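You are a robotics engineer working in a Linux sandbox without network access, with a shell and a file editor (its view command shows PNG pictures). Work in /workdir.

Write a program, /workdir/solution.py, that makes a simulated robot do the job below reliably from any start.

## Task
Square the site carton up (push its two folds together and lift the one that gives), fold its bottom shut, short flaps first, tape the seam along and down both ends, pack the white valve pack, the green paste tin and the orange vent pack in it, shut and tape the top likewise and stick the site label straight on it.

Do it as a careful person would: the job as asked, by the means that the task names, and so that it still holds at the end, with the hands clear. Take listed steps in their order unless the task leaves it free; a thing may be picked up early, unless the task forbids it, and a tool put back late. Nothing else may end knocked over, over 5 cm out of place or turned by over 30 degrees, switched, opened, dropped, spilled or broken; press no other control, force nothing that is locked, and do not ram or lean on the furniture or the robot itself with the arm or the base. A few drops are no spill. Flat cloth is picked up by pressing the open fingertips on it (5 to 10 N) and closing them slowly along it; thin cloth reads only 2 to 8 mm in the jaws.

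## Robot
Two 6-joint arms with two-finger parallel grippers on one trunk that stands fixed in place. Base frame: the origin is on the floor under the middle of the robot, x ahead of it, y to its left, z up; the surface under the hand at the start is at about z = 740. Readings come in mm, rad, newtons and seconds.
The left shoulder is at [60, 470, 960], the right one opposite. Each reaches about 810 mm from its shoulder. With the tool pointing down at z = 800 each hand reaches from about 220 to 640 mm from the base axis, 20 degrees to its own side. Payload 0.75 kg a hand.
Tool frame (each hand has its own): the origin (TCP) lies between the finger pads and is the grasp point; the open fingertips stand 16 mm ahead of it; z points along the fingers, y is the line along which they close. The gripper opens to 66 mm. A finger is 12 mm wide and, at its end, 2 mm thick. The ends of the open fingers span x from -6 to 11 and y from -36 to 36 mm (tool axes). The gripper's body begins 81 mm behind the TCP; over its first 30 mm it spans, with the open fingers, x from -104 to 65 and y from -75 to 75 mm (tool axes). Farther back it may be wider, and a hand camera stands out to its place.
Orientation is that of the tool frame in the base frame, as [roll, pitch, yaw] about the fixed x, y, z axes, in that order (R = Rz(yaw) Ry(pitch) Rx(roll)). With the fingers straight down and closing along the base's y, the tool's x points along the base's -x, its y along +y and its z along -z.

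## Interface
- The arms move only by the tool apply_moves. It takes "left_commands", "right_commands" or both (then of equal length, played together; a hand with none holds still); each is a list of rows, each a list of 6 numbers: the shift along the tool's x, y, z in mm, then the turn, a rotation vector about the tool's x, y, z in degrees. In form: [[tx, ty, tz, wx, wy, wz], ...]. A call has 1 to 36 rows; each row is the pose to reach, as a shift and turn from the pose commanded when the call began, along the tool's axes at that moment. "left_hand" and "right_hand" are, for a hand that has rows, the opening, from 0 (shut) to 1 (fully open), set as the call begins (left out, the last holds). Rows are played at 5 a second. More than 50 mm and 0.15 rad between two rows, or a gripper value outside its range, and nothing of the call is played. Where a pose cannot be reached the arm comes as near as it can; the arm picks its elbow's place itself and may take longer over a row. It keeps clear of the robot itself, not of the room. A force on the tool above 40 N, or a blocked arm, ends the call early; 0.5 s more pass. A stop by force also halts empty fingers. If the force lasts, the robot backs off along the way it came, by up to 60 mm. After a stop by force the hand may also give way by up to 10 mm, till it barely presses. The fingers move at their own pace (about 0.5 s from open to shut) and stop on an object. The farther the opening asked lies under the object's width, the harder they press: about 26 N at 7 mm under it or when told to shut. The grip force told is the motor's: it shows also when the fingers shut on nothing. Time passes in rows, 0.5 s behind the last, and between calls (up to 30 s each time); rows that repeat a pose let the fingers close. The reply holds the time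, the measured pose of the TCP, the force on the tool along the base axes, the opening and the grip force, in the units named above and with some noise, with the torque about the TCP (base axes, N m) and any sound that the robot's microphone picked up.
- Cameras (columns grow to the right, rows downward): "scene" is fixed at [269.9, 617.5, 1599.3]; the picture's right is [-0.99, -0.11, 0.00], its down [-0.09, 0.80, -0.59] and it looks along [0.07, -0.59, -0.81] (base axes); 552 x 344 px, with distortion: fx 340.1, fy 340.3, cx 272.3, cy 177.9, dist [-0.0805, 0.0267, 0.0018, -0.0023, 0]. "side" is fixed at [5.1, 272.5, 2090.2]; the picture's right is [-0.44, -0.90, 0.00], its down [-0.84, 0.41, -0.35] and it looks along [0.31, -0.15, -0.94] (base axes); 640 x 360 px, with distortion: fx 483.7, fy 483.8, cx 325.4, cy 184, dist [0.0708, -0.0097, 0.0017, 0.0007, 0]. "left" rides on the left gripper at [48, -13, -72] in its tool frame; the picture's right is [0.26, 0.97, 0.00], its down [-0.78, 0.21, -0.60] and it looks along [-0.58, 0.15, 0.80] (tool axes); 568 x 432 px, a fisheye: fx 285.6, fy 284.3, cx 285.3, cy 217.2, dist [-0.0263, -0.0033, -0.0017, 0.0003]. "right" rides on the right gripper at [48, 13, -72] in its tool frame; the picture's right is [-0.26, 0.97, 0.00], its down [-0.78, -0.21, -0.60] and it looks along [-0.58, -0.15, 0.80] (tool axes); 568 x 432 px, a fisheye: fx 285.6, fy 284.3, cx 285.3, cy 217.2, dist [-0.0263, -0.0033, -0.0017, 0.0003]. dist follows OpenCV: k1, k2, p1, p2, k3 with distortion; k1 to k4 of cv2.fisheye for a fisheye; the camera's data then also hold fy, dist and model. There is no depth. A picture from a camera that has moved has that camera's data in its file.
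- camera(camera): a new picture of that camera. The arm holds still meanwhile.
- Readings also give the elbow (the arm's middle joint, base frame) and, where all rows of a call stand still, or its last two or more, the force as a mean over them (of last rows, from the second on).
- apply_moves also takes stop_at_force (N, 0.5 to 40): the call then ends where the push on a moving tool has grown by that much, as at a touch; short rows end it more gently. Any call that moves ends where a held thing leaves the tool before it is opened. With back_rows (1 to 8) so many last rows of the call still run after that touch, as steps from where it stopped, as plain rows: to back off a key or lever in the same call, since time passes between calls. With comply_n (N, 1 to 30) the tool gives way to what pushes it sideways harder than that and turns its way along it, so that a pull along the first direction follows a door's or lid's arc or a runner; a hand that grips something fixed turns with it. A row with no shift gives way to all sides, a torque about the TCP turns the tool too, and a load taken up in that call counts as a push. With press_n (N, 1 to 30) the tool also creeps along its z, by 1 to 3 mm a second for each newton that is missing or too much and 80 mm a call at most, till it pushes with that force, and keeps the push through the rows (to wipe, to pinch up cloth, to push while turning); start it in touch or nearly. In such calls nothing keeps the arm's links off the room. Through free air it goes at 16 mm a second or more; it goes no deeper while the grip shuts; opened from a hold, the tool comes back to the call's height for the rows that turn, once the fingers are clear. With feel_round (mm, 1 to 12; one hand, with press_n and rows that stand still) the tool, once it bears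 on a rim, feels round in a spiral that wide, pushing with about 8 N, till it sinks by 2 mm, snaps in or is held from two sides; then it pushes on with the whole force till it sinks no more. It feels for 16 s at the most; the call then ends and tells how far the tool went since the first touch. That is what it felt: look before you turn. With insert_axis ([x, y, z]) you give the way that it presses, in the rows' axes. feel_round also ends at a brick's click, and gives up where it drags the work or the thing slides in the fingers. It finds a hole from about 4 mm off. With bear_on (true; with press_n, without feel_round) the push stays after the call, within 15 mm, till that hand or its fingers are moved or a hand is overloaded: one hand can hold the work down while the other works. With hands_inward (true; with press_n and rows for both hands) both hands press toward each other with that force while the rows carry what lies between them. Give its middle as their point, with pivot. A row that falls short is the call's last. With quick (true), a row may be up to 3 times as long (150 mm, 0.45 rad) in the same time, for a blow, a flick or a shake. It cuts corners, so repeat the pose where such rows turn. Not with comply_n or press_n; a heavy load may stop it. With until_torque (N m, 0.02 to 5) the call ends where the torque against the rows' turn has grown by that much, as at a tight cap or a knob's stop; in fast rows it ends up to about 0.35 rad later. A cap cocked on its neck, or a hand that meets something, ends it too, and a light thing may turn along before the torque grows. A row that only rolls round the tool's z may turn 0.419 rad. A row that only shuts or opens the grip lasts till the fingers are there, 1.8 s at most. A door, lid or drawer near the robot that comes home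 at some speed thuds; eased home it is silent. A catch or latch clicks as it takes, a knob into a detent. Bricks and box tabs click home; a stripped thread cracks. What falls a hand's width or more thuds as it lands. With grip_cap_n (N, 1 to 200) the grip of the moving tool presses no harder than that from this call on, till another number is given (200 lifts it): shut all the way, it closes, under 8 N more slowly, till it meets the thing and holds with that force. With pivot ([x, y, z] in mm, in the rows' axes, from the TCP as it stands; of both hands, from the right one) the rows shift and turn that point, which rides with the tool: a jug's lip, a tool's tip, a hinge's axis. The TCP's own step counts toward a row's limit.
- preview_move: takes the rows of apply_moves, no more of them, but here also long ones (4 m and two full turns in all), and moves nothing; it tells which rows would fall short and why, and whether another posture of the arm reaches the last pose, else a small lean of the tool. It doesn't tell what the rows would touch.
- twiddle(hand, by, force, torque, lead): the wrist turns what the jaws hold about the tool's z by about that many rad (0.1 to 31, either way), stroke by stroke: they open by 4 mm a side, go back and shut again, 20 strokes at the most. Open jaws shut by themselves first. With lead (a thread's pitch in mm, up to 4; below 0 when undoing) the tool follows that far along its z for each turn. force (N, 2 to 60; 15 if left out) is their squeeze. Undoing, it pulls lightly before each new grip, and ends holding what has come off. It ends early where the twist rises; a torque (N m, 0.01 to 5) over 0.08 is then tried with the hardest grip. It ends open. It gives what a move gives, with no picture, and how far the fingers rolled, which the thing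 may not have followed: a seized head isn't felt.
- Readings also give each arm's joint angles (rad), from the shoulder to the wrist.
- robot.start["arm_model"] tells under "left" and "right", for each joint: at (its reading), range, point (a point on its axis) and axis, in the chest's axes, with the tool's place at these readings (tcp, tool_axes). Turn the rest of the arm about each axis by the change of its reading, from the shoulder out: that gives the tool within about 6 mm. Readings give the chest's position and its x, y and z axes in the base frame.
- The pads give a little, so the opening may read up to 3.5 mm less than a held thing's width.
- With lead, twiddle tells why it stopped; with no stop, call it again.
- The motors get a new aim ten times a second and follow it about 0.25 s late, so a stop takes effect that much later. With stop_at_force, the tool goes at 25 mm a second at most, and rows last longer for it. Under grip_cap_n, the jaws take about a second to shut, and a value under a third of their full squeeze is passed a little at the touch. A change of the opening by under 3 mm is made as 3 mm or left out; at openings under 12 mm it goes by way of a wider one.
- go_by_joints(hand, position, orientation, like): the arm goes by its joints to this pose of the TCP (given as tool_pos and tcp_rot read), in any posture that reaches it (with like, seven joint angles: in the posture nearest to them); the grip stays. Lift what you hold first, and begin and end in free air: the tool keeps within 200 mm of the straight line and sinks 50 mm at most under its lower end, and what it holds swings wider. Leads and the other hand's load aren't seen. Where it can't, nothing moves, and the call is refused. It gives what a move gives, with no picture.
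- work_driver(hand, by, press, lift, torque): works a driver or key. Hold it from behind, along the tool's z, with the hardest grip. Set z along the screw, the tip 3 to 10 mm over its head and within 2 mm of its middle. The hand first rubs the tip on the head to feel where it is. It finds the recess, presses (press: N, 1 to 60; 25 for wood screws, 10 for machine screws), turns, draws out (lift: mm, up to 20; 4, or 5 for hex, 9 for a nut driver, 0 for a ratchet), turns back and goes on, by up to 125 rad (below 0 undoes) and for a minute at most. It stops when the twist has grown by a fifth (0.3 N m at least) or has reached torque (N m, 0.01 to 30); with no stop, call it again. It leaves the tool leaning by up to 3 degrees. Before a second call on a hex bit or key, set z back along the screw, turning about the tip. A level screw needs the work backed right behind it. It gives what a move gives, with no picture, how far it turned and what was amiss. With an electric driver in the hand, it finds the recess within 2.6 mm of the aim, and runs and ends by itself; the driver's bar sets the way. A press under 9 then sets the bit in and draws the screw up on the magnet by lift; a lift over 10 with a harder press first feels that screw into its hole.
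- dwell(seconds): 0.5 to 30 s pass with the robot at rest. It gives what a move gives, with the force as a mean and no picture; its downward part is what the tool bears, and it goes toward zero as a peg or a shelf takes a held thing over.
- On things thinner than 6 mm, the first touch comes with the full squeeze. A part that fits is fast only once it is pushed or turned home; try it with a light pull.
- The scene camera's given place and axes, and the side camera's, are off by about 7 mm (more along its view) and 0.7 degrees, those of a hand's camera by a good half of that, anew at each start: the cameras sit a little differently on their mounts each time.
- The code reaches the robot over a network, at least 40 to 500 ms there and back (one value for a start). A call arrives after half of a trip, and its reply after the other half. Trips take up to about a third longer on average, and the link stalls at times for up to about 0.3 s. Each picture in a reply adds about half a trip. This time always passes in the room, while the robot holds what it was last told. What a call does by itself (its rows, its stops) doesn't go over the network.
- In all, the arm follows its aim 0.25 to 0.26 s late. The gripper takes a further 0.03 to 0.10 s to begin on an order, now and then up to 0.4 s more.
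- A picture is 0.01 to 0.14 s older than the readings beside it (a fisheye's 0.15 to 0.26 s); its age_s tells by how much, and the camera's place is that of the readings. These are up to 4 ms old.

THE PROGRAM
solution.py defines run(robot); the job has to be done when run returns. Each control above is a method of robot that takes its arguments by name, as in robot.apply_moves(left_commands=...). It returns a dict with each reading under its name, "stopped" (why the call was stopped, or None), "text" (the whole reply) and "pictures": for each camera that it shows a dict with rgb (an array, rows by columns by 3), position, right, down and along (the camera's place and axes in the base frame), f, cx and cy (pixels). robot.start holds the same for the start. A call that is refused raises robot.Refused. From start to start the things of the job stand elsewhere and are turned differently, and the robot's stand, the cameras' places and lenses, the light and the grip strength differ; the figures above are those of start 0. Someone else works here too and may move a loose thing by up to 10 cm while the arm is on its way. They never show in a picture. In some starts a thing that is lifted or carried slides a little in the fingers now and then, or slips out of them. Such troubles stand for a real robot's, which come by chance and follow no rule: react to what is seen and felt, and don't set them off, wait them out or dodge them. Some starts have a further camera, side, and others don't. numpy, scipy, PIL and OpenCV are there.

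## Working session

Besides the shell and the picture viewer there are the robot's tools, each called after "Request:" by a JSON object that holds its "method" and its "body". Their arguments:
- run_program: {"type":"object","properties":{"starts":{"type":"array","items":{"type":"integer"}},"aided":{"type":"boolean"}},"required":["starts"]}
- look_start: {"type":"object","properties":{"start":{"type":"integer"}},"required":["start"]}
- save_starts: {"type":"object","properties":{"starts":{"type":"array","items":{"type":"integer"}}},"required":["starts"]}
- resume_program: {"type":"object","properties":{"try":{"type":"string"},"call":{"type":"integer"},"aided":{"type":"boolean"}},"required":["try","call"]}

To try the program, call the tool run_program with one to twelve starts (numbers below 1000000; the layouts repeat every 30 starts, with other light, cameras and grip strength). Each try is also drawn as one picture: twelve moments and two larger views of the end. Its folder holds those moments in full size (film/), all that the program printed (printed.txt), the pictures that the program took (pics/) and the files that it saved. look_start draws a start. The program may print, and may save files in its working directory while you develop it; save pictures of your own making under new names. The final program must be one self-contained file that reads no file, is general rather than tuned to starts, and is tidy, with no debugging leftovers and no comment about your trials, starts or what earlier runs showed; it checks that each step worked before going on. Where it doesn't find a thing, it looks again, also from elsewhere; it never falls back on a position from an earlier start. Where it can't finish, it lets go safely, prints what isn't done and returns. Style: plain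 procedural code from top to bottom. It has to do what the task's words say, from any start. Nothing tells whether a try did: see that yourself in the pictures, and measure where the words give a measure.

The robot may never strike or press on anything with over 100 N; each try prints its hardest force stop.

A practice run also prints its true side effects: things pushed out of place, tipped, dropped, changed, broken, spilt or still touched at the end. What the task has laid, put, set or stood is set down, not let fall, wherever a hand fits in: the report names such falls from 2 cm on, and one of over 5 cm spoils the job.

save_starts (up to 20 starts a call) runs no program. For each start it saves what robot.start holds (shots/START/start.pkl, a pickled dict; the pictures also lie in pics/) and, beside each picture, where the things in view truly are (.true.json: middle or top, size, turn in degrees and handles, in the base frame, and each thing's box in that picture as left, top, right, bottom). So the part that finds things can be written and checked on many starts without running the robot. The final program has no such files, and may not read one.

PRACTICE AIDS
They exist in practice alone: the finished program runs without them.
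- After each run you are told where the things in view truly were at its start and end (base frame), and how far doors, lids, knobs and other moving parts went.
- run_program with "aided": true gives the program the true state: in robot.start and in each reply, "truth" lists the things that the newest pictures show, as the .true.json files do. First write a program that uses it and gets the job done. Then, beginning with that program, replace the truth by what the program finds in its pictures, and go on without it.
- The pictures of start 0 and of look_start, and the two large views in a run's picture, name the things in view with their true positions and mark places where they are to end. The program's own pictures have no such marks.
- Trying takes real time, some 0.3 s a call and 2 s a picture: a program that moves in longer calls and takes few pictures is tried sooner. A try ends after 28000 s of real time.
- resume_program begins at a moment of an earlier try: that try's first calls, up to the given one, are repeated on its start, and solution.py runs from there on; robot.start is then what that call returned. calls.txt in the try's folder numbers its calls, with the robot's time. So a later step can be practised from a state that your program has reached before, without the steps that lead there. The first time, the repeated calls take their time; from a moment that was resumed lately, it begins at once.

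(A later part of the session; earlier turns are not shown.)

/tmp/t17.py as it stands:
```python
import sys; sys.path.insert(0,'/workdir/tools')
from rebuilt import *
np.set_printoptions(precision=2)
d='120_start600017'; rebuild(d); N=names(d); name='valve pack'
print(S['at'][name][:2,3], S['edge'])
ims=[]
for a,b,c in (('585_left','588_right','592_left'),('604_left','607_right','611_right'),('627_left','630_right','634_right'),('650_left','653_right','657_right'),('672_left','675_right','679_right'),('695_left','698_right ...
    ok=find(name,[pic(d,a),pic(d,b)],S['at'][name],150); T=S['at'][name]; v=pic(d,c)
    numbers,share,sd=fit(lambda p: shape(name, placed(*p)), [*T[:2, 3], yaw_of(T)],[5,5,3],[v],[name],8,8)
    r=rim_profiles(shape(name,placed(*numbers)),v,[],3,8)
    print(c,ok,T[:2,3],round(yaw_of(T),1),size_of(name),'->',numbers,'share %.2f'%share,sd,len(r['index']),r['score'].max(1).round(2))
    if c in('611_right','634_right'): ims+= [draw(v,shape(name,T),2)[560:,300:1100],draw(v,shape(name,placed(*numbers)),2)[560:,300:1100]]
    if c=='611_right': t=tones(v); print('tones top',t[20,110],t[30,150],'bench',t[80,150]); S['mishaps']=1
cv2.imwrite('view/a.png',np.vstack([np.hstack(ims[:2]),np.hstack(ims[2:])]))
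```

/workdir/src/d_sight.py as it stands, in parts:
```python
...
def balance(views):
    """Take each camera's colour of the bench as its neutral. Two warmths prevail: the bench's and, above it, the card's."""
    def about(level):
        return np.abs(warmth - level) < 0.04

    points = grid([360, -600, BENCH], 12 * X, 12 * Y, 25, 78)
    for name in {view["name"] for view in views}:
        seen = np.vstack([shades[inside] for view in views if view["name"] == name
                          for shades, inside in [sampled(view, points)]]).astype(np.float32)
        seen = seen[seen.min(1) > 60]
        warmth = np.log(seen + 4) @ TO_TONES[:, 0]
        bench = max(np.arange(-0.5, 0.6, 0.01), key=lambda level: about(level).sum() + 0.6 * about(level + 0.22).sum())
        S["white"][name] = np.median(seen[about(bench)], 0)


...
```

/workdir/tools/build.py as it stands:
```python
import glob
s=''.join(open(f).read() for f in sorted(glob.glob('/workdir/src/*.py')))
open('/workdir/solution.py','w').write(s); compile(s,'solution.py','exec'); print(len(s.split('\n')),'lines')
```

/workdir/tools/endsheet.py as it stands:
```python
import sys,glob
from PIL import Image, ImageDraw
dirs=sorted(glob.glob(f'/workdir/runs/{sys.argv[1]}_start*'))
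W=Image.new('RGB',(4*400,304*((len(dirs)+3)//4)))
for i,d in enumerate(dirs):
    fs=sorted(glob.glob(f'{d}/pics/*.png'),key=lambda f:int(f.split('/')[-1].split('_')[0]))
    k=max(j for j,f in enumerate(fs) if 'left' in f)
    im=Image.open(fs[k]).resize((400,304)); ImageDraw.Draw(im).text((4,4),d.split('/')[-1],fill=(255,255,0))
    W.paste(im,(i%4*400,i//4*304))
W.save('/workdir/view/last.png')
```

```bash
cd /workdir && sed -i 's/about(level).sum() + 0.6 \* about/about(level).sum() + 0.5 * about/' src/d_sight.py && rm state/rebuilt_120_start600017.pkl && python3 /tmp/t17.py 2>&1 | cut -c1-130; python3 tools/endsheet.py 120
```

```text
calibrated True
[378.63  65.81] 295.5
592_left True [336.77 199.21] -90.1 (95, 48, 38) -> [336.19 198.59 -90.22] share 0.90 [0.47 0.93 0.93] 36 [0.61 0.67 0.67 0.7  0.6
611_right True [334.48 120.92] -90.2 (95, 48, 38) -> [333.97 121.53 -90.18] share 0.00 [2.89 3.9  2.82] 32 [0.26 0.02 0.03 0.02 0.
tones top [-0.07  0.05 -0.37] [-0.04  0.03  0.2 ] bench [ 0.01 -0.02  0.04]
634_right True [367.82  33.2 ] -88.4 (95, 48, 38) -> [368.58  33.83 -88.62] share 0.81 [0.61 0.6  1.21] 41 [0.6  0.64 0.62 0.64 0.
 0.69 0.68]
657_right True [368.07  32.86] -88.4 (95, 48, 38) -> [367.22  33.66 -88.56] share 0.86 [0.49 1.39 0.96] 33 [0.6  0.61 0.65 0.6  0.
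679_right True [368.01  32.92] -88.4 (95, 48, 38) -> [367.34  33.5  -88.55] share 0.85 [0.5  1.58 0.97] 31 [0.61 0.59 0.56 0.62 0.
702_right True [368.04  33.07] -88.4 (95, 48, 38) -> [367.44  33.76 -88.5 ] share 0.82 [0.5  1.49 1.  ] 31 [0.6  0.57 0.63 0.61 0.
725_right True [367.82  33.06] -88.4 (95, 48, 38) -> [367.12  33.85 -88.44] share 0.86 [0.49 1.39 0.97] 32 [0.59 0.52 0.59 0.57 0.
```

View /workdir/view/last.png

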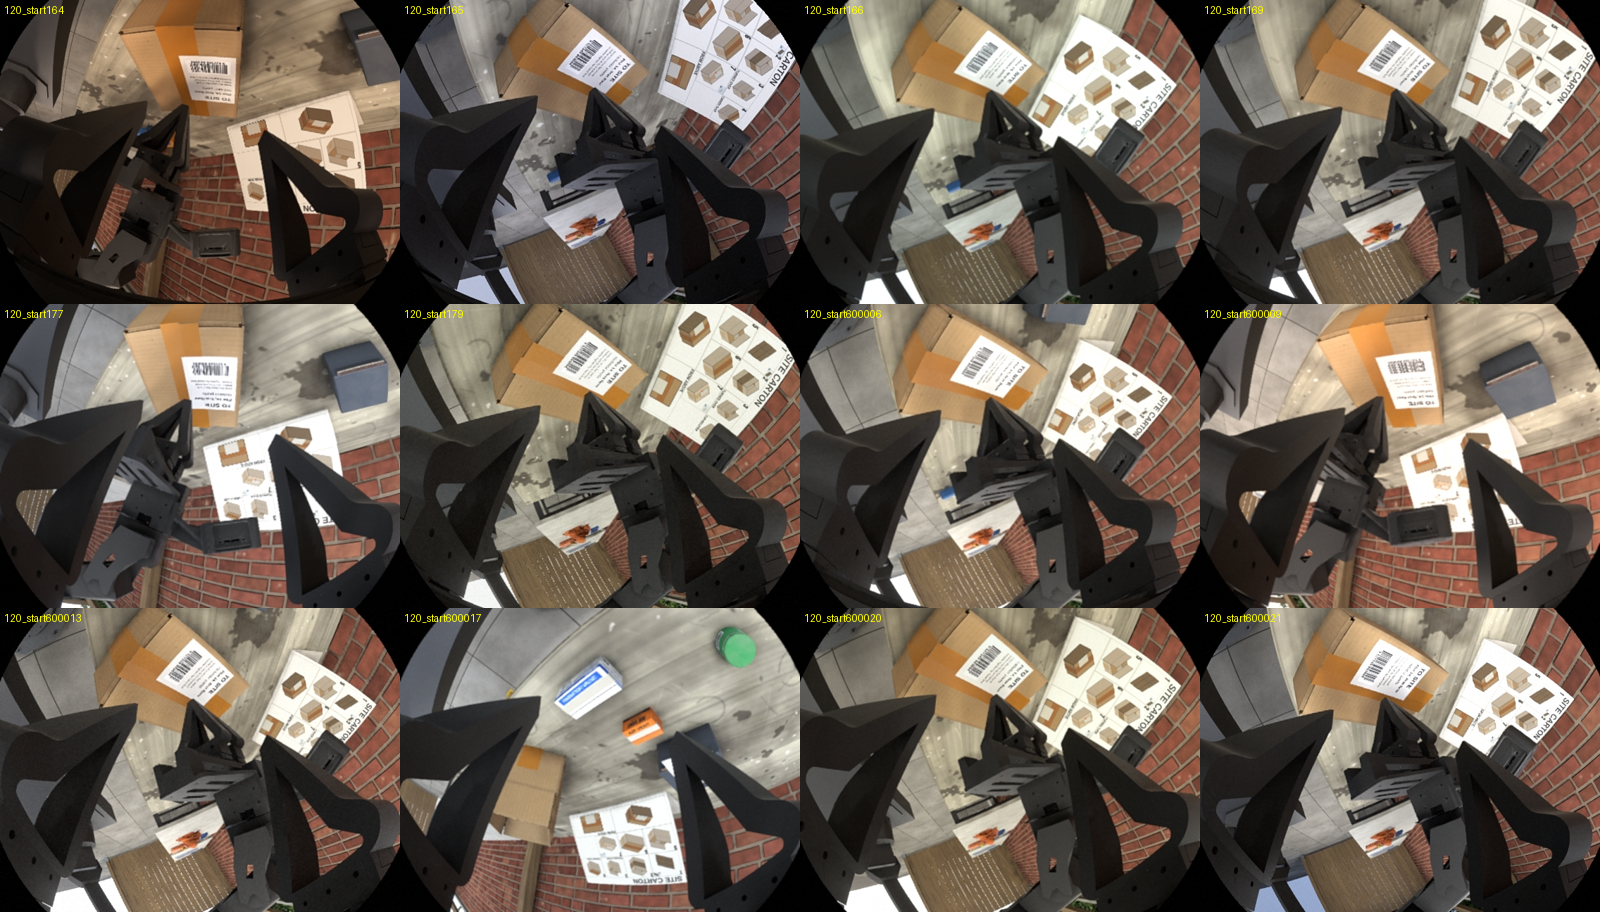

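```bash
cd /workdir && python3 tools/build.py && python3 -c "import solution" && cp solution.py old/solution_121.py && cp -r src old/src_121 && diff old/solution_118.py solution.py
```

```text
2777 lines
817a818
> TO_TONES = np.array([[0.64, 0.77, 0], [0.13, -1.41, 1], [-0.77, 0.64, 0]])
823c824
<         view["tones"] = (logs @ np.array([[0.64, 0.77, 0], [0.13, -1.41, 1], [-0.77, 0.64, 0]])).astype(np.float32)
---
>         view["tones"] = (logs @ TO_TONES).astype(np.float32)
833c834,837
<     """Take each camera's colour of the bench as its neutral."""
---
>     """Take each camera's colour of the bench as its neutral. Two warmths prevail: the bench's and, above it, the card's."""
>     def about(level):
>         return np.abs(warmth - level) < 0.04
> 
838,839c842,845
<         seen = seen[(seen.min(1) > 60) & (seen.max(1) < 1.45 * seen.min(1))]
<         S["white"][name] = np.median(seen, 0)
---
>         seen = seen[seen.min(1) > 60]
>         warmth = np.log(seen + 4) @ TO_TONES[:, 0]
>         bench = max(np.arange(-0.5, 0.6, 0.01), key=lambda level: about(level).sum() + 0.5 * about(level + 0.22).sum())
>         S["white"][name] = np.median(seen[about(bench)], 0)
```

Request:
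{"method": "run_program", "body": {"starts": [600017,172,173,174,175,176,178,180,181,182,183,184]}}

```text
start 600017: the program ran to its end; ended at 1961 s after 913 calls; force stops 0; side effects: none; picture: runs/122_start600017/film.png
truly, at the start (base frame, mm): site carton middle [465.0, -125.0, 742.0], turned -90.0 degrees; white valve pack middle [378.0, 62.0, 759.0], turned 140.0 degrees; site carton inside top [420.0, -125.0, 818.0], turned -90.0 degrees; green paste tin middle [420.0, 254.0, 758.0], turned -157.0 degrees; orange vent pack middle [485.0, 51.0, 756.0], turned 91.0 degrees; site label middle [580.0, 100.0, 815.0], turned -90.0 degrees; site carton left bottom flap middle [380.0, -90.0, 748.0], turned to 0.0 degrees (shut 90.0, open 0.0); site carton front bottom flap middle [376.0, -125.0, 742.0], turned to 0.0 degrees (shut 90.0, open 0.0); site carton left wall middle [465.0, -90.0, 748.0], turned to 2.0 degrees (shut 90.0, open 0.0); site carton back bottom flap middle [376.0, -275.0, 751.0], turned to 0.0 degrees (shut 90.0, open 0.0); site carton right bottom flap middle [380.0, -310.0, 744.0], turned to -0.0 degrees (shut 90.0, open 0.0); site carton back wall middle [465.0, -275.0, 751.0], turned to 178.0 degrees (shut 90.0, open 0.0); site carton left top flap middle [550.0, -90.0, 748.0], turned to 0.0 degrees (shut 90.0, open 0.0); site carton right wall middle [465.0, -310.0, 744.0], turned to 2.0 degrees (shut 90.0, open 0.0); site carton front top flap middle [554.0, -125.0, 742.0], turned to 0.0 degrees (shut 90.0, open 0.0); label feeder middle [606.0, 100.0, 777.0], turned -90.0 degrees
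truly, at the end (base frame, mm): site carton middle [478.0, -98.0, 792.0], turned -42.0 degrees; white valve pack middle [386.0, -106.0, 766.0], turned 53.0 degrees; site carton inside top [427.0, -155.0, 748.0], turned -42.0 degrees; green paste tin middle [501.0, -172.0, 765.0], turned -170.0 degrees; orange vent pack middle [442.0, -138.0, 759.0], turned 48.0 degrees; site label middle [448.0, -129.0, 845.0], turned -131.0 degrees; blue tape gun middle [468.0, -531.0, 769.0], turned 9.0 degrees; site carton back top flap middle [400.0, -183.0, 843.0], turned to 90.1 degrees (shut 90.0, open 0.0); site carton right top flap middle [481.0, -204.0, 839.0], turned to 90.0 degrees (shut 90.0, open 0.0); site carton back wall middle [375.0, -212.0, 792.0], turned to 89.7 degrees (shut 90.0, open 0.0)
truly, parts that move: site carton left bottom flap turns from 90 (shut) to 0 (open) degrees: 0 at the start, -0.3 to 136 on the way, 89.7 at the end; site carton front bottom flap turns from 90 (shut) to 0 (open) degrees: 0 at the start, -5.3 to 90.3 on the way, 90 at the end; site carton left wall turns from 90 (shut) to 0 (open) degrees: 2 at the start, 2 to 133.7 on the way, 90.3 at the end; site carton back bottom flap turns from 90 (shut) to 0 (open) degrees: 0 at the start, -0.4 to 90.3 on the way, 90 at the end; site carton right bottom flap turns from 90 (shut) to 0 (open) degrees: -0 at the start, -0 to 134.6 on the way, 89.7 at the end; site carton back wall turns from 90 (shut) to 0 (open) degrees: 178 at the start, 46.3 to 178 on the way, 89.7 at the end; site carton left top flap turns from 90 (shut) to 0 (open) degrees: 0 at the start, 0 to 126.6 on the way, 90 at the end; site carton right wall turns from 90 (shut) to 0 (open) degrees: 2 at the start, 2 to 133.7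 on the way, 90.3 at the end
Tape: 227 mm along the seam, and down the ends 50 mm and 50 mm
Tape: 227 mm along the seam, and down the ends 50 mm and 50 mm
Label: 1.3 degrees askew
The carton is packed, taped and labelled.

start 172: the program ran to its end; ended at 2045 s after 944 calls; force stops 0; side effects: none; picture: runs/122_start172/film.png
truly, at the start (base frame, mm): site carton middle [465.0, -11.0, 742.0], turned -86.0 degrees; white valve pack middle [388.0, 268.0, 759.0], turned -6.0 degrees; site carton inside top [421.0, -14.0, 818.0], turned -86.0 degrees; green paste tin middle [329.0, 186.0, 758.0], turned 117.0 degrees; orange vent pack middle [463.0, 163.0, 756.0], turned 26.0 degrees; site label middle [613.0, 232.0, 815.0], turned -64.0 degrees; site carton front bottom flap middle [377.0, -17.0, 742.0], turned to 0.0 degrees (shut 90.0, open 0.0); site carton left bottom flap middle [378.0, 18.0, 748.0], turned to 0.0 degrees (shut 90.0, open 0.0); site carton back bottom flap middle [387.0, -167.0, 751.0], turned to 0.0 degrees (shut 90.0, open 0.0); site carton right bottom flap middle [393.0, -201.0, 744.0], turned to -0.0 degrees (shut 90.0, open 0.0); site carton left wall middle [463.0, 24.0, 748.0], turned to 2.0 degrees (shut 90.0, open 0.0); site carton back wall middle [475.0, -161.0, 751.0], turned to 178.0 degrees (shut 90.0, open 0.0); label feeder middle [637.0, 244.0, 777.0], turned -64.0 degrees; site carton right wall middle [478.0, -196.0, 744.0], turned to 2.0 degrees (shut 90.0, open 0.0); site carton left top flap middle [548.0, 29.0, 748.0], turned to 0.0 degrees (shut 90.0, open 0.0); site carton front top flap middle [554.0, -5.0, 742.0], turned to 0.0 degrees (shut 90.0, open 0.0)
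truly, at the end (base frame, mm): site carton middle [475.0, -103.0, 792.0], turned -43.0 degrees; white valve pack middle [384.0, -106.0, 766.0], turned 49.0 degrees; site carton inside top [423.0, -159.0, 748.0], turned -43.0 degrees; green paste tin middle [493.0, -180.0, 765.0], turned 114.0 degrees; orange vent pack middle [439.0, -140.0, 759.0], turned 48.0 degrees; site label middle [444.0, -133.0, 845.0], turned -133.0 degrees; blue tape gun middle [507.0, -388.0, 769.0], turned 26.0 degrees; site carton back top flap middle [396.0, -187.0, 843.0], turned to 90.1 degrees (shut 90.0, open 0.0); site carton right top flap middle [476.0, -209.0, 839.0], turned to 90.0 degrees (shut 90.0, open 0.0); site carton back wall middle [370.0, -215.0, 792.0], turned to 89.7 degrees (shut 90.0, open 0.0)
truly, parts that move: site carton front bottom flap turns from 90 (shut) to 0 (open) degrees: 0 at the start, -5.6 to 90.3 on the way, 90 at the end; site carton left bottom flap turns from 90 (shut) to 0 (open) degrees: 0 at the start, 0 to 137.2 on the way, 89.7 at the end; site carton back bottom flap turns from 90 (shut) to 0 (open) degrees: 0 at the start, -0.3 to 90.3 on the way, 90 at the end; site carton right bottom flap turns from 90 (shut) to 0 (open) degrees: -0 at the start, -0 to 133.8 on the way, 89.7 at the end; site carton left wall turns from 90 (shut) to 0 (open) degrees: 2 at the start, 2 to 131.9 on the way, 90.3 at the end; site carton back wall turns from 90 (shut) to 0 (open) degrees: 178 at the start, 48.1 to 178 on the way, 89.7 at the end; site carton right wall turns from 90 (shut) to 0 (open) degrees: 2 at the start, 2 to 131.9 on the way, 90.3 at the end; site carton left top flap turns from 90 (shut) to 0 (open) degrees: 0 at the start, -0.1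 to 125.9 on the way, 90 at the end
Tape: 227 mm along the seam, and down the ends 50 mm and 50 mm
Tape: 227 mm along the seam, and down the ends 50 mm and 50 mm
Label: -0.1 degrees askew
The carton is packed, taped and labelled.

start 173: the program ran to its end; ended at 1915 s after 911 calls; force stops 0; side effects: none; picture: runs/122_start173/film.png
truly, at the start (base frame, mm): site carton middle [456.0, -153.0, 742.0], turned -92.0 degrees; white valve pack middle [561.0, 268.0, 759.0], turned 19.0 degrees; site carton inside top [412.0, -151.0, 818.0], turned -92.0 degrees; green paste tin middle [420.0, 130.0, 758.0], turned -18.0 degrees; orange vent pack middle [533.0, 134.0, 756.0], turned 98.0 degrees; site label middle [634.0, 101.0, 815.0], turned -100.0 degrees; site carton left bottom flap middle [373.0, -115.0, 748.0], turned to 0.0 degrees (shut 90.0, open 0.0); site carton front bottom flap middle [368.0, -150.0, 742.0], turned to 0.0 degrees (shut 90.0, open 0.0); site carton left wall middle [458.0, -118.0, 748.0], turned to 2.0 degrees (shut 90.0, open 0.0); site carton back bottom flap middle [363.0, -300.0, 751.0], turned to 0.0 degrees (shut 90.0, open 0.0); site carton back wall middle [451.0, -303.0, 751.0], turned to 178.0 degrees (shut 90.0, open 0.0); site carton right bottom flap middle [365.0, -335.0, 744.0], turned to -0.0 degrees (shut 90.0, open 0.0); site carton left top flap middle [542.0, -121.0, 748.0], turned to 0.0 degrees (shut 90.0, open 0.0); site carton front top flap middle [545.0, -156.0, 742.0], turned to 0.0 degrees (shut 90.0, open 0.0); site carton right wall middle [450.0, -338.0, 744.0], turned to 2.0 degrees (shut 90.0, open 0.0); site carton back top flap middle [540.0, -306.0, 751.0], turned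 to 0.0 degrees (shut 90.0, open 0.0)
truly, at the end (base frame, mm): site carton middle [516.0, -82.0, 792.0], turned -34.0 degrees; white valve pack middle [427.0, -101.0, 766.0], turned 58.0 degrees; site carton inside top [473.0, -146.0, 748.0], turned -34.0 degrees; green paste tin middle [547.0, -156.0, 765.0], turned -21.0 degrees; orange vent pack middle [487.0, -126.0, 759.0], turned 56.0 degrees; site label middle [491.0, -118.0, 845.0], turned -123.0 degrees; blue tape gun middle [549.0, -532.0, 769.0], turned -19.0 degrees; site carton back top flap middle [452.0, -178.0, 843.0], turned to 90.1 degrees (shut 90.0, open 0.0); site carton back wall middle [431.0, -210.0, 792.0], turned to 90.2 degrees (shut 90.0, open 0.0)
truly, parts that move: site carton left bottom flap turns from 90 (shut) to 0 (open) degrees: 0 at the start, 0 to 137 on the way, 89.7 at the end; site carton front bottom flap turns from 90 (shut) to 0 (open) degrees: 0 at the start, -5.3 to 90.3 on the way, 90 at the end; site carton left wall turns from 90 (shut) to 0 (open) degrees: 2 at the start, 2 to 134.1 on the way, 89.8 at the end; site carton back bottom flap turns from 90 (shut) to 0 (open) degrees: 0 at the start, -1.5 to 90.3 on the way, 90 at the end; site carton back wall turns from 90 (shut) to 0 (open) degrees: 178 at the start, 45.9 to 178 on the way, 90.2 at the end; site carton right bottom flap turns from 90 (shut) to 0 (open) degrees: -0 at the start, -0 to 131.9 on the way, 89.7 at the end; site carton left top flap turns from 90 (shut) to 0 (open) degrees: 0 at the start, 0 to 124.6 on the way, 90 at the end; site carton front top flap turns from 90 (shut) to 0 (open) degrees: 0 at the start, -1.8 to 90.3 on the way, 90.3 at the end
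Mishap: the short flap has jammed between the fingers
Tape: 227 mm along the seam, and down the ends 50 mm and 50 mm
Tape: 227 mm along the seam, and down the ends 50 mm and 50 mm
Label: -0.0 degrees askew
The carton is packed, taped and labelled.

start 174: the program ran to its end; ended at 2170 s after 875 calls; force stops 0; side effects: none; picture: runs/122_start174/film.png
truly, at the start (base frame, mm): site carton middle [411.0, -75.0, 742.0], turned -96.0 degrees; white valve pack middle [345.0, 132.0, 759.0], turned 132.0 degrees; site carton inside top [367.0, -70.0, 818.0], turned -96.0 degrees; green paste tin middle [542.0, 369.0, 758.0], turned 95.0 degrees; orange vent pack middle [465.0, 160.0, 756.0], turned -108.0 degrees; site label middle [619.0, 101.0, 815.0], turned -71.0 degrees; site carton front bottom flap middle [323.0, -66.0, 742.0], turned to 0.0 degrees (shut 90.0, open 0.0); site carton left bottom flap middle [330.0, -31.0, 748.0], turned to 0.0 degrees (shut 90.0, open 0.0); site carton back bottom flap middle [308.0, -215.0, 751.0], turned to 0.0 degrees (shut 90.0, open 0.0); site carton left wall middle [415.0, -40.0, 748.0], turned to 2.0 degrees (shut 90.0, open 0.0); site carton back wall middle [397.0, -224.0, 751.0], turned to 178.0 degrees (shut 90.0, open 0.0); site carton right bottom flap middle [309.0, -251.0, 744.0], turned to -0.0 degrees (shut 90.0, open 0.0); site carton right wall middle [393.0, -259.0, 744.0], turned to 2.0 degrees (shut 90.0, open 0.0); site carton left top flap middle [499.0, -48.0, 748.0], turned to 0.0 degrees (shut 90.0, open 0.0); site carton front top flap middle [500.0, -83.0, 742.0], turned to 0.0 degrees (shut 90.0, open 0.0); site carton back top flap middle [485.0, -232.0, 751.0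], turned to 0.0 degrees (shut 90.0, open 0.0)
truly, at the end (base frame, mm): site carton middle [482.0, -109.0, 792.0], turned -43.0 degrees; white valve pack middle [389.0, -109.0, 766.0], turned -132.0 degrees; green paste tin middle [496.0, -189.0, 765.0], turned 80.0 degrees; orange vent pack middle [444.0, -145.0, 759.0], turned -133.0 degrees; site label middle [450.0, -139.0, 845.0], turned -133.0 degrees; blue tape gun middle [537.0, -466.0, 769.0], turned 24.0 degrees; site carton back top flap middle [400.0, -191.0, 843.0], turned to 90.1 degrees (shut 90.0, open 0.0); site carton right top flap middle [482.0, -214.0, 839.0], turned to 90.0 degrees (shut 90.0, open 0.0); site carton back wall middle [374.0, -219.0, 792.0], turned to 88.8 degrees (shut 90.0, open 0.0)
truly, parts that move: site carton front bottom flap turns from 90 (shut) to 0 (open) degrees: 0 at the start, -5.2 to 90.3 on the way, 90 at the end; site carton left bottom flap turns from 90 (shut) to 0 (open) degrees: 0 at the start, 0 to 136.3 on the way, 89.7 at the end; site carton back bottom flap turns from 90 (shut) to 0 (open) degrees: 0 at the start, -0.4 to 90.3 on the way, 90 at the end; site carton left wall turns from 90 (shut) to 0 (open) degrees: 2 at the start, 2 to 133.2 on the way, 91.2 at the end; site carton back wall turns from 90 (shut) to 0 (open) degrees: 178 at the start, 46.8 to 178 on the way, 88.8 at the end; site carton right bottom flap turns from 90 (shut) to 0 (open) degrees: -0 at the start, -0 to 136.4 on the way, 89.7 at the end; site carton right wall turns from 90 (shut) to 0 (open) degrees: 2 at the start, 2 to 133.2 on the way, 91.2 at the end; site carton left top flap turns from 90 (shut) to 0 (open) degrees: 0 at the start, -0.5 to 129.5 on the way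, 90 at the end
Tape: 227 mm along the seam, and down the ends 50 mm and 50 mm
Tape: 227 mm along the seam, and down the ends 50 mm and 50 mm
Label: 0.7 degrees askew
The carton is packed, taped and labelled.

start 175: the program ran to its end; ended at 2223 s after 982 calls; force stops 0; side effects: none; picture: runs/122_start175/film.png
truly, at the start (base frame, mm): site carton middle [465.0, -125.0, 742.0], turned -90.0 degrees; white valve pack middle [349.0, 205.0, 759.0], turned -178.0 degrees; site carton inside top [420.0, -125.0, 818.0], turned -90.0 degrees; green paste tin middle [459.0, 198.0, 758.0], turned -135.0 degrees; orange vent pack middle [460.0, 80.0, 756.0], turned -95.0 degrees; site label middle [580.0, 100.0, 815.0], turned -90.0 degrees; label feeder middle [606.0, 100.0, 777.0], turned -90.0 degrees; site carton front bottom flap middle [376.0, -125.0, 742.0], turned to 0.0 degrees (shut 90.0, open 0.0); site carton left bottom flap middle [380.0, -90.0, 748.0], turned to 0.0 degrees (shut 90.0, open 0.0); site carton back bottom flap middle [376.0, -275.0, 751.0], turned to 0.0 degrees (shut 90.0, open 0.0); site carton left wall middle [465.0, -90.0, 748.0], turned to 2.0 degrees (shut 90.0, open 0.0); site carton right bottom flap middle [380.0, -310.0, 744.0], turned to -0.0 degrees (shut 90.0, open 0.0); site carton back wall middle [465.0, -275.0, 751.0], turned to 178.0 degrees (shut 90.0, open 0.0); site carton right wall middle [465.0, -310.0, 744.0], turned to 2.0 degrees (shut 90.0, open 0.0); site carton left top flap middle [550.0, -90.0, 748.0], turned to 0.0 degrees (shut 90.0, open 0.0); site carton front top flap middle [554.0, -125.0, 742.0], turned to 0.0 degrees (shut 90.0, open 0.0)
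truly, at the end (base frame, mm): site carton middle [476.0, -90.0, 792.0], turned -40.0 degrees; white valve pack middle [386.0, -94.0, 766.0], turned -130.0 degrees; site carton inside top [426.0, -148.0, 748.0], turned -40.0 degrees; orange vent pack middle [440.0, -129.0, 759.0], turned -130.0 degrees; site label middle [446.0, -123.0, 845.0], turned -130.0 degrees; blue tape gun middle [466.0, -531.0, 769.0], turned 10.0 degrees; site carton back top flap middle [399.0, -176.0, 843.0], turned to 90.1 degrees (shut 90.0, open 0.0); site carton right top flap middle [481.0, -195.0, 839.0], turned to 90.0 degrees (shut 90.0, open 0.0); site carton back wall middle [374.0, -205.0, 792.0], turned to 89.2 degrees (shut 90.0, open 0.0)
truly, parts that move: site carton front bottom flap turns from 90 (shut) to 0 (open) degrees: 0 at the start, -3.4 to 90.3 on the way, 90 at the end; site carton left bottom flap turns from 90 (shut) to 0 (open) degrees: 0 at the start, 0 to 136.8 on the way, 89.7 at the end; site carton back bottom flap turns from 90 (shut) to 0 (open) degrees: 0 at the start, -0.7 to 90.3 on the way, 90 at the end; site carton left wall turns from 90 (shut) to 0 (open) degrees: 2 at the start, 2 to 135 on the way, 90.8 at the end; site carton right bottom flap turns from 90 (shut) to 0 (open) degrees: -0 at the start, -0 to 137 on the way, 89.7 at the end; site carton back wall turns from 90 (shut) to 0 (open) degrees: 178 at the start, 45 to 178 on the way, 89.2 at the end; site carton right wall turns from 90 (shut) to 0 (open) degrees: 2 at the start, 2 to 135 on the way, 90.8 at the end; site carton left top flap turns from 90 (shut) to 0 (open) degrees: 0 at the start, 0 to 127.3 on the way, 90 at the end
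Mishap: stopped in row 14 (left hand): the held thing left the tool; the commanded pose is now the measured one
Tape: 227 mm along the seam, and down the ends 50 mm and 50 mm
Mishap: stopped in row 7 (right hand): the held thing left the tool; the commanded pose is now the measured one
Tape: 227 mm along the seam, and down the ends 50 mm and 50 mm
Label: 0.3 degrees askew
The carton is packed, taped and labelled.

start 176: the program ran to its end; ended at 1875 s after 862 calls; force stops 0; side effects: none; picture: runs/122_start176/film.png
truly, at the start (base frame, mm): site carton middle [370.0, -166.0, 742.0], turned -89.0 degrees; white valve pack middle [347.0, 199.0, 759.0], turned 116.0 degrees; site carton inside top [326.0, -167.0, 818.0], turned -89.0 degrees; green paste tin middle [478.0, 164.0, 758.0], turned 113.0 degrees; orange vent pack middle [313.0, 22.0, 756.0], turned -16.0 degrees; site label middle [554.0, 30.0, 815.0], turned -95.0 degrees; site carton back wall middle [373.0, -316.0, 751.0], turned to 178.0 degrees (shut 90.0, open 0.0); site carton back top flap middle [462.0, -314.0, 751.0], turned to 0.0 degrees (shut 90.0, open 0.0); site carton back bottom flap middle [284.0, -317.0, 751.0], turned to 0.0 degrees (shut 90.0, open 0.0); site carton front top flap middle [459.0, -164.0, 742.0], turned to 0.0 degrees (shut 90.0, open 0.0); site carton left wall middle [369.0, -131.0, 748.0], turned to 2.0 degrees (shut 90.0, open 0.0); site carton left top flap middle [454.0, -129.0, 748.0], turned to 0.0 degrees (shut 90.0, open 0.0); site carton front bottom flap middle [281.0, -167.0, 742.0], turned to 0.0 degrees (shut 90.0, open 0.0); site carton left bottom flap middle [285.0, -132.0, 748.0], turned to 0.0 degrees (shut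 90.0, open 0.0); blue tape gun middle [450.0, -515.0, 769.0], turned 8.0 degrees; label feeder middle [580.0, 27.0, 777.0], turned -95.0 degrees
truly, at the end (base frame, mm): site carton middle [469.0, -103.0, 792.0], turned -42.0 degrees; white valve pack middle [381.0, -104.0, 766.0], turned 48.0 degrees; site carton inside top [417.0, -160.0, 748.0], turned -42.0 degrees; green paste tin middle [484.0, -180.0, 765.0], turned 95.0 degrees; orange vent pack middle [438.0, -137.0, 759.0], turned -132.0 degrees; site label middle [435.0, -135.0, 845.0], turned -132.0 degrees; blue tape gun middle [446.0, -516.0, 769.0], turned 8.0 degrees; site carton back top flap middle [390.0, -188.0, 843.0], turned to 90.2 degrees (shut 90.0, open 0.0); site carton right top flap middle [471.0, -209.0, 839.0], turned to 90.0 degrees (shut 90.0, open 0.0); site carton back wall middle [365.0, -216.0, 792.0], turned to 89.7 degrees (shut 90.0, open 0.0)
truly, parts that move: site carton back wall turns from 90 (shut) to 0 (open) degrees: 178 at the start, 45 to 178 on the way, 89.7 at the end; site carton back top flap turns from 90 (shut) to 0 (open) degrees: 0 at the start, -1.9 to 90.3 on the way, 90.2 at the end; site carton back bottom flap turns from 90 (shut) to 0 (open) degrees: 0 at the start, -0.4 to 90.3 on the way, 90 at the end; site carton front top flap turns from 90 (shut) to 0 (open) degrees: 0 at the start, -0.2 to 90.3 on the way, 90.3 at the end; site carton left wall turns from 90 (shut) to 0 (open) degrees: 2 at the start, 2 to 135 on the way, 90.3 at the end; site carton left top flap turns from 90 (shut) to 0 (open) degrees: 0 at the start, 0 to 125.4 on the way, 90 at the end; site carton front bottom flap turns from 90 (shut) to 0 (open) degrees: 0 at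 the start, -5.5 to 90.3 on the way, 90 at the end; site carton left bottom flap turns from 90 (shut) to 0 (open) degrees: 0 at the start, 0 to 133.5 on the way, 89.7 at the end
Tape: 227 mm along the seam, and down the ends 50 mm and 50 mm
Tape: 227 mm along the seam, and down the ends 50 mm and 50 mm
Label: 0.0 degrees askew
The carton is packed, taped and labelled.

start 178: the program ran to its end; ended at 1997 s after 1024 calls; force stops 0; side effects: none; picture: runs/122_start178/film.png
truly, at the start (base frame, mm): site carton middle [478.0, -103.0, 742.0], turned -79.0 degrees; white valve pack middle [352.0, 208.0, 759.0], turned 106.0 degrees; site carton inside top [434.0, -112.0, 818.0], turned -79.0 degrees; green paste tin middle [370.0, 311.0, 758.0], turned 174.0 degrees; orange vent pack middle [330.0, 81.0, 756.0], turned -89.0 degrees; site label middle [550.0, 162.0, 815.0], turned -90.0 degrees; site carton left bottom flap middle [388.0, -85.0, 748.0], turned to 0.0 degrees (shut 90.0, open 0.0); site carton front bottom flap middle [391.0, -120.0, 742.0], turned to 0.0 degrees (shut 90.0, open 0.0); label feeder middle [576.0, 162.0, 777.0], turned -90.0 degrees; site carton left wall middle [472.0, -69.0, 748.0], turned to 2.0 degrees (shut 90.0, open 0.0); site carton back bottom flap middle [420.0, -267.0, 751.0], turned to 0.0 degrees (shut 90.0, open 0.0); site carton right bottom flap middle [430.0, -301.0, 744.0], turned to -0.0 degrees (shut 90.0, open 0.0); site carton back wall middle [507.0, -250.0, 751.0], turned to 178.0 degrees (shut 90.0, open 0.0); site carton left top flap middle [555.0, -53.0, 748.0], turned to 0.0 degrees (shut 90.0, open 0.0); site carton right wall middle [514.0, -285.0, 744.0], turned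 to 2.0 degrees (shut 90.0, open 0.0); site carton front top flap middle [565.0, -86.0, 742.0], turned to 0.0 degrees (shut 90.0, open 0.0)
truly, at the end (base frame, mm): site carton middle [468.0, -105.0, 792.0], turned -44.0 degrees; white valve pack middle [380.0, -104.0, 766.0], turned 48.0 degrees; green paste tin middle [487.0, -184.0, 765.0], turned 133.0 degrees; orange vent pack middle [433.0, -142.0, 759.0], turned -134.0 degrees; site label middle [440.0, -133.0, 845.0], turned -134.0 degrees; blue tape gun middle [514.0, -494.0, 769.0], turned 30.0 degrees; site carton right top flap middle [467.0, -211.0, 839.0], turned to 90.0 degrees (shut 90.0, open 0.0); site carton back top flap middle [386.0, -187.0, 843.0], turned to 90.1 degrees (shut 90.0, open 0.0); site carton back wall middle [360.0, -214.0, 792.0], turned to 89.8 degrees (shut 90.0, open 0.0); site carton right wall middle [494.0, -238.0, 792.0], turned to 90.2 degrees (shut 90.0, open 0.0)
truly, parts that move: site carton left bottom flap turns from 90 (shut) to 0 (open) degrees: 0 at the start, 0 to 136.9 on the way, 89.7 at the end; site carton front bottom flap turns from 90 (shut) to 0 (open) degrees: 0 at the start, -7.3 to 90.3 on the way, 90 at the end; site carton left wall turns from 90 (shut) to 0 (open) degrees: 2 at the start, 2 to 133.1 on the way, 90.2 at the end; site carton back bottom flap turns from 90 (shut) to 0 (open) degrees: 0 at the start, -1 to 90.3 on the way, 90 at the end; site carton right bottom flap turns from 90 (shut) to 0 (open) degrees: -0 at the start, -0 to 131.9 on the way, 89.7 at the end; site carton back wall turns from 90 (shut) to 0 (open) degrees: 178 at the start, 46.9 to 178 on the way, 89.8 at the end; site carton left top flap turns from 90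 (shut) to 0 (open) degrees: 0 at the start, 0 to 126.1 on the way, 90 at the end; site carton right wall turns from 90 (shut) to 0 (open) degrees: 2 at the start, 2 to 133.1 on the way, 90.2 at the end
Mishap: stopped in row 1 (left hand): the held thing left the tool; the commanded pose is now the measured one
Mishap: the short flap has jammed between the fingers
Tape: 227 mm along the seam, and down the ends 50 mm and 50 mm
Mishap: the paste tin is no longer where it was
Tape: 227 mm along the seam, and down the ends 50 mm and 50 mm
Label: -0.2 degrees askew
The carton is packed, taped and labelled.

start 180: the program ran to its end; ended at 1874 s after 904 calls; force stops 0; side effects: none; picture: runs/122_start180/film.png
truly, at the start (base frame, mm): site carton middle [462.0, -67.0, 742.0], turned -129.0 degrees; white valve pack middle [324.0, 154.0, 759.0], turned -93.0 degrees; site carton inside top [428.0, -39.0, 818.0], turned -129.0 degrees; green paste tin middle [416.0, 369.0, 758.0], turned 136.0 degrees; orange vent pack middle [303.0, 369.0, 756.0], turned 7.0 degrees; site label middle [481.0, 211.0, 815.0], turned -122.0 degrees; label feeder middle [503.0, 197.0, 777.0], turned -122.0 degrees; site carton back bottom flap middle [299.0, -127.0, 751.0], turned to 0.0 degrees (shut 90.0, open 0.0); site carton front bottom flap middle [393.0, -11.0, 742.0], turned to 0.0 degrees (shut 90.0, open 0.0); site carton left bottom flap middle [419.0, 14.0, 748.0], turned to 0.0 degrees (shut 90.0, open 0.0); site carton back wall middle [368.0, -183.0, 751.0], turned to 178.0 degrees (shut 90.0, open 0.0); site carton left wall middle [484.0, -40.0, 748.0], turned to 2.0 degrees (shut 90.0, open 0.0); site carton back top flap middle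 [437.0, -240.0, 751.0], turned to 0.0 degrees (shut 90.0, open 0.0); site carton front top flap middle [531.0, -123.0, 742.0], turned to 0.0 degrees (shut 90.0, open 0.0); site carton left top flap middle [550.0, -94.0, 748.0], turned to 0.0 degrees (shut 90.0, open 0.0)
truly, at the end (base frame, mm): site carton middle [477.0, -104.0, 792.0], turned -42.0 degrees; white valve pack middle [389.0, -107.0, 766.0], turned -129.0 degrees; site carton inside top [426.0, -161.0, 748.0], turned -42.0 degrees; green paste tin middle [493.0, -183.0, 765.0], turned 108.0 degrees; orange vent pack middle [443.0, -141.0, 759.0], turned 48.0 degrees; site label middle [444.0, -131.0, 845.0], turned -133.0 degrees; blue tape gun middle [434.0, -433.0, 769.0], turned 14.0 degrees; site carton back top flap middle [398.0, -188.0, 843.0], turned to 90.1 degrees (shut 90.0, open 0.0); site carton right top flap middle [480.0, -209.0, 839.0], turned to 90.0 degrees (shut 90.0, open 0.0); site carton back wall middle [373.0, -216.0, 792.0], turned to 89.0 degrees (shut 90.0, open 0.0); site carton right wall middle [508.0, -235.0, 792.0], turned to 91.0 degrees (shut 90.0, open 0.0)
truly, parts that move: site carton back bottom flap turns from 90 (shut) to 0 (open) degrees: 0 at the start, 0 to 90.3 on the way, 90 at the end; site carton front bottom flap turns from 90 (shut) to 0 (open) degrees: 0 at the start, -4.3 to 90.3 on the way, 90 at the end; site carton left bottom flap turns from 90 (shut) to 0 (open) degrees: 0 at the start, 0 to 139.8 on the way, 89.7 at the end; site carton back wall turns from 90 (shut) to 0 (open) degrees: 178 at the start, 45 to 178 on the way, 89 at the end; site carton left wall turns from 90 (shut) to 0 (open) degrees: 2 at the start, 2 to 135 on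 the way, 91 at the end; site carton back top flap turns from 90 (shut) to 0 (open) degrees: 0 at the start, -0.6 to 90.3 on the way, 90.1 at the end; site carton front top flap turns from 90 (shut) to 0 (open) degrees: 0 at the start, -1.3 to 90.3 on the way, 90.3 at the end; site carton left top flap turns from 90 (shut) to 0 (open) degrees: 0 at the start, 0 to 128 on the way, 90 at the end
Tape: 227 mm along the seam, and down the ends 50 mm and 50 mm
Tape: 227 mm along the seam, and down the ends 50 mm and 50 mm
Label: -0.9 degrees askew
The carton is packed, taped and labelled.

start 181: the program ran to its end; ended at 1888 s after 917 calls; force stops 0; side effects: none; picture: runs/122_start181/film.png
truly, at the start (base frame, mm): site carton middle [291.0, -157.0, 742.0], turned -75.0 degrees; white valve pack middle [283.0, 148.0, 759.0], turned -95.0 degrees; site carton inside top [248.0, -169.0, 818.0], turned -75.0 degrees; green paste tin middle [378.0, 182.0, 758.0], turned 69.0 degrees; orange vent pack middle [307.0, 46.0, 756.0], turned -37.0 degrees; site label middle [499.0, 118.0, 815.0], turned -79.0 degrees; label feeder middle [524.0, 123.0, 777.0], turned -79.0 degrees; site carton left top flap middle [364.0, -101.0, 748.0], turned to 0.0 degrees (shut 90.0, open 0.0); site carton left wall middle [282.0, -123.0, 748.0], turned to 2.0 degrees (shut 90.0, open 0.0); site carton front top flap middle [377.0, -134.0, 742.0], turned to 0.0 degrees (shut 90.0, open 0.0); site carton left bottom flap middle [200.0, -145.0, 748.0], turned to 0.0 degrees (shut 90.0, open 0.0); site carton front bottom flap middle [205.0, -180.0, 742.0], turned to 0.0 degrees (shut 90.0, open 0.0); site carton back wall middle [329.0, -302.0, 751.0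], turned to 178.0 degrees (shut 90.0, open 0.0); site carton back bottom flap middle [244.0, -325.0, 751.0], turned to 0.0 degrees (shut 90.0, open 0.0); site carton back top flap middle [415.0, -279.0, 751.0], turned to 0.0 degrees (shut 90.0, open 0.0)
truly, at the end (base frame, mm): site carton middle [465.0, -100.0, 792.0], turned -43.0 degrees; white valve pack middle [373.0, -103.0, 766.0], turned -131.0 degrees; green paste tin middle [482.0, -175.0, 765.0], turned 53.0 degrees; orange vent pack middle [429.0, -137.0, 759.0], turned 46.0 degrees; site label middle [433.0, -133.0, 845.0], turned -133.0 degrees; blue tape gun middle [468.0, -489.0, 769.0], turned 9.0 degrees; site carton right top flap middle [465.0, -206.0, 839.0], turned to 90.0 degrees (shut 90.0, open 0.0); site carton back top flap middle [385.0, -183.0, 843.0], turned to 90.2 degrees (shut 90.0, open 0.0); site carton back wall middle [358.0, -211.0, 792.0], turned to 89.6 degrees (shut 90.0, open 0.0)
truly, parts that move: site carton left top flap turns from 90 (shut) to 0 (open) degrees: 0 at the start, 0 to 127.2 on the way, 90 at the end; site carton left wall turns from 90 (shut) to 0 (open) degrees: 2 at the start, 2 to 135 on the way, 90.4 at the end; site carton front top flap turns from 90 (shut) to 0 (open) degrees: 0 at the start, -0.8 to 90.3 on the way, 90.3 at the end; site carton left bottom flap turns from 90 (shut) to 0 (open) degrees: 0 at the start, 0 to 141.5 on the way, 89.7 at the end; site carton front bottom flap turns from 90 (shut) to 0 (open) degrees: 0 at the start, -3.3 to 90.3 on the way, 90 at the end; site carton back wall turns from 90 (shut) to 0 (open) degrees: 178 at the start, 45 to 178 on the way, 89.6 at the end; site carton back bottom flap turns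 from 90 (shut) to 0 (open) degrees: 0 at the start, -0.4 to 90.3 on the way, 90 at the end; site carton back top flap turns from 90 (shut) to 0 (open) degrees: 0 at the start, -1.3 to 90.3 on the way, 90.2 at the end
Tape: 227 mm along the seam, and down the ends 50 mm and 50 mm
Mishap: stopped in row 1 (right hand): the held thing left the tool; the commanded pose is now the measured one
Tape: 227 mm along the seam, and down the ends 50 mm and 50 mm
Label: 0.1 degrees askew
The carton is packed, taped and labelled.

start 182: the program ran to its end; ended at 1856 s after 921 calls; force stops 0; side effects: none; picture: runs/122_start182/film.png
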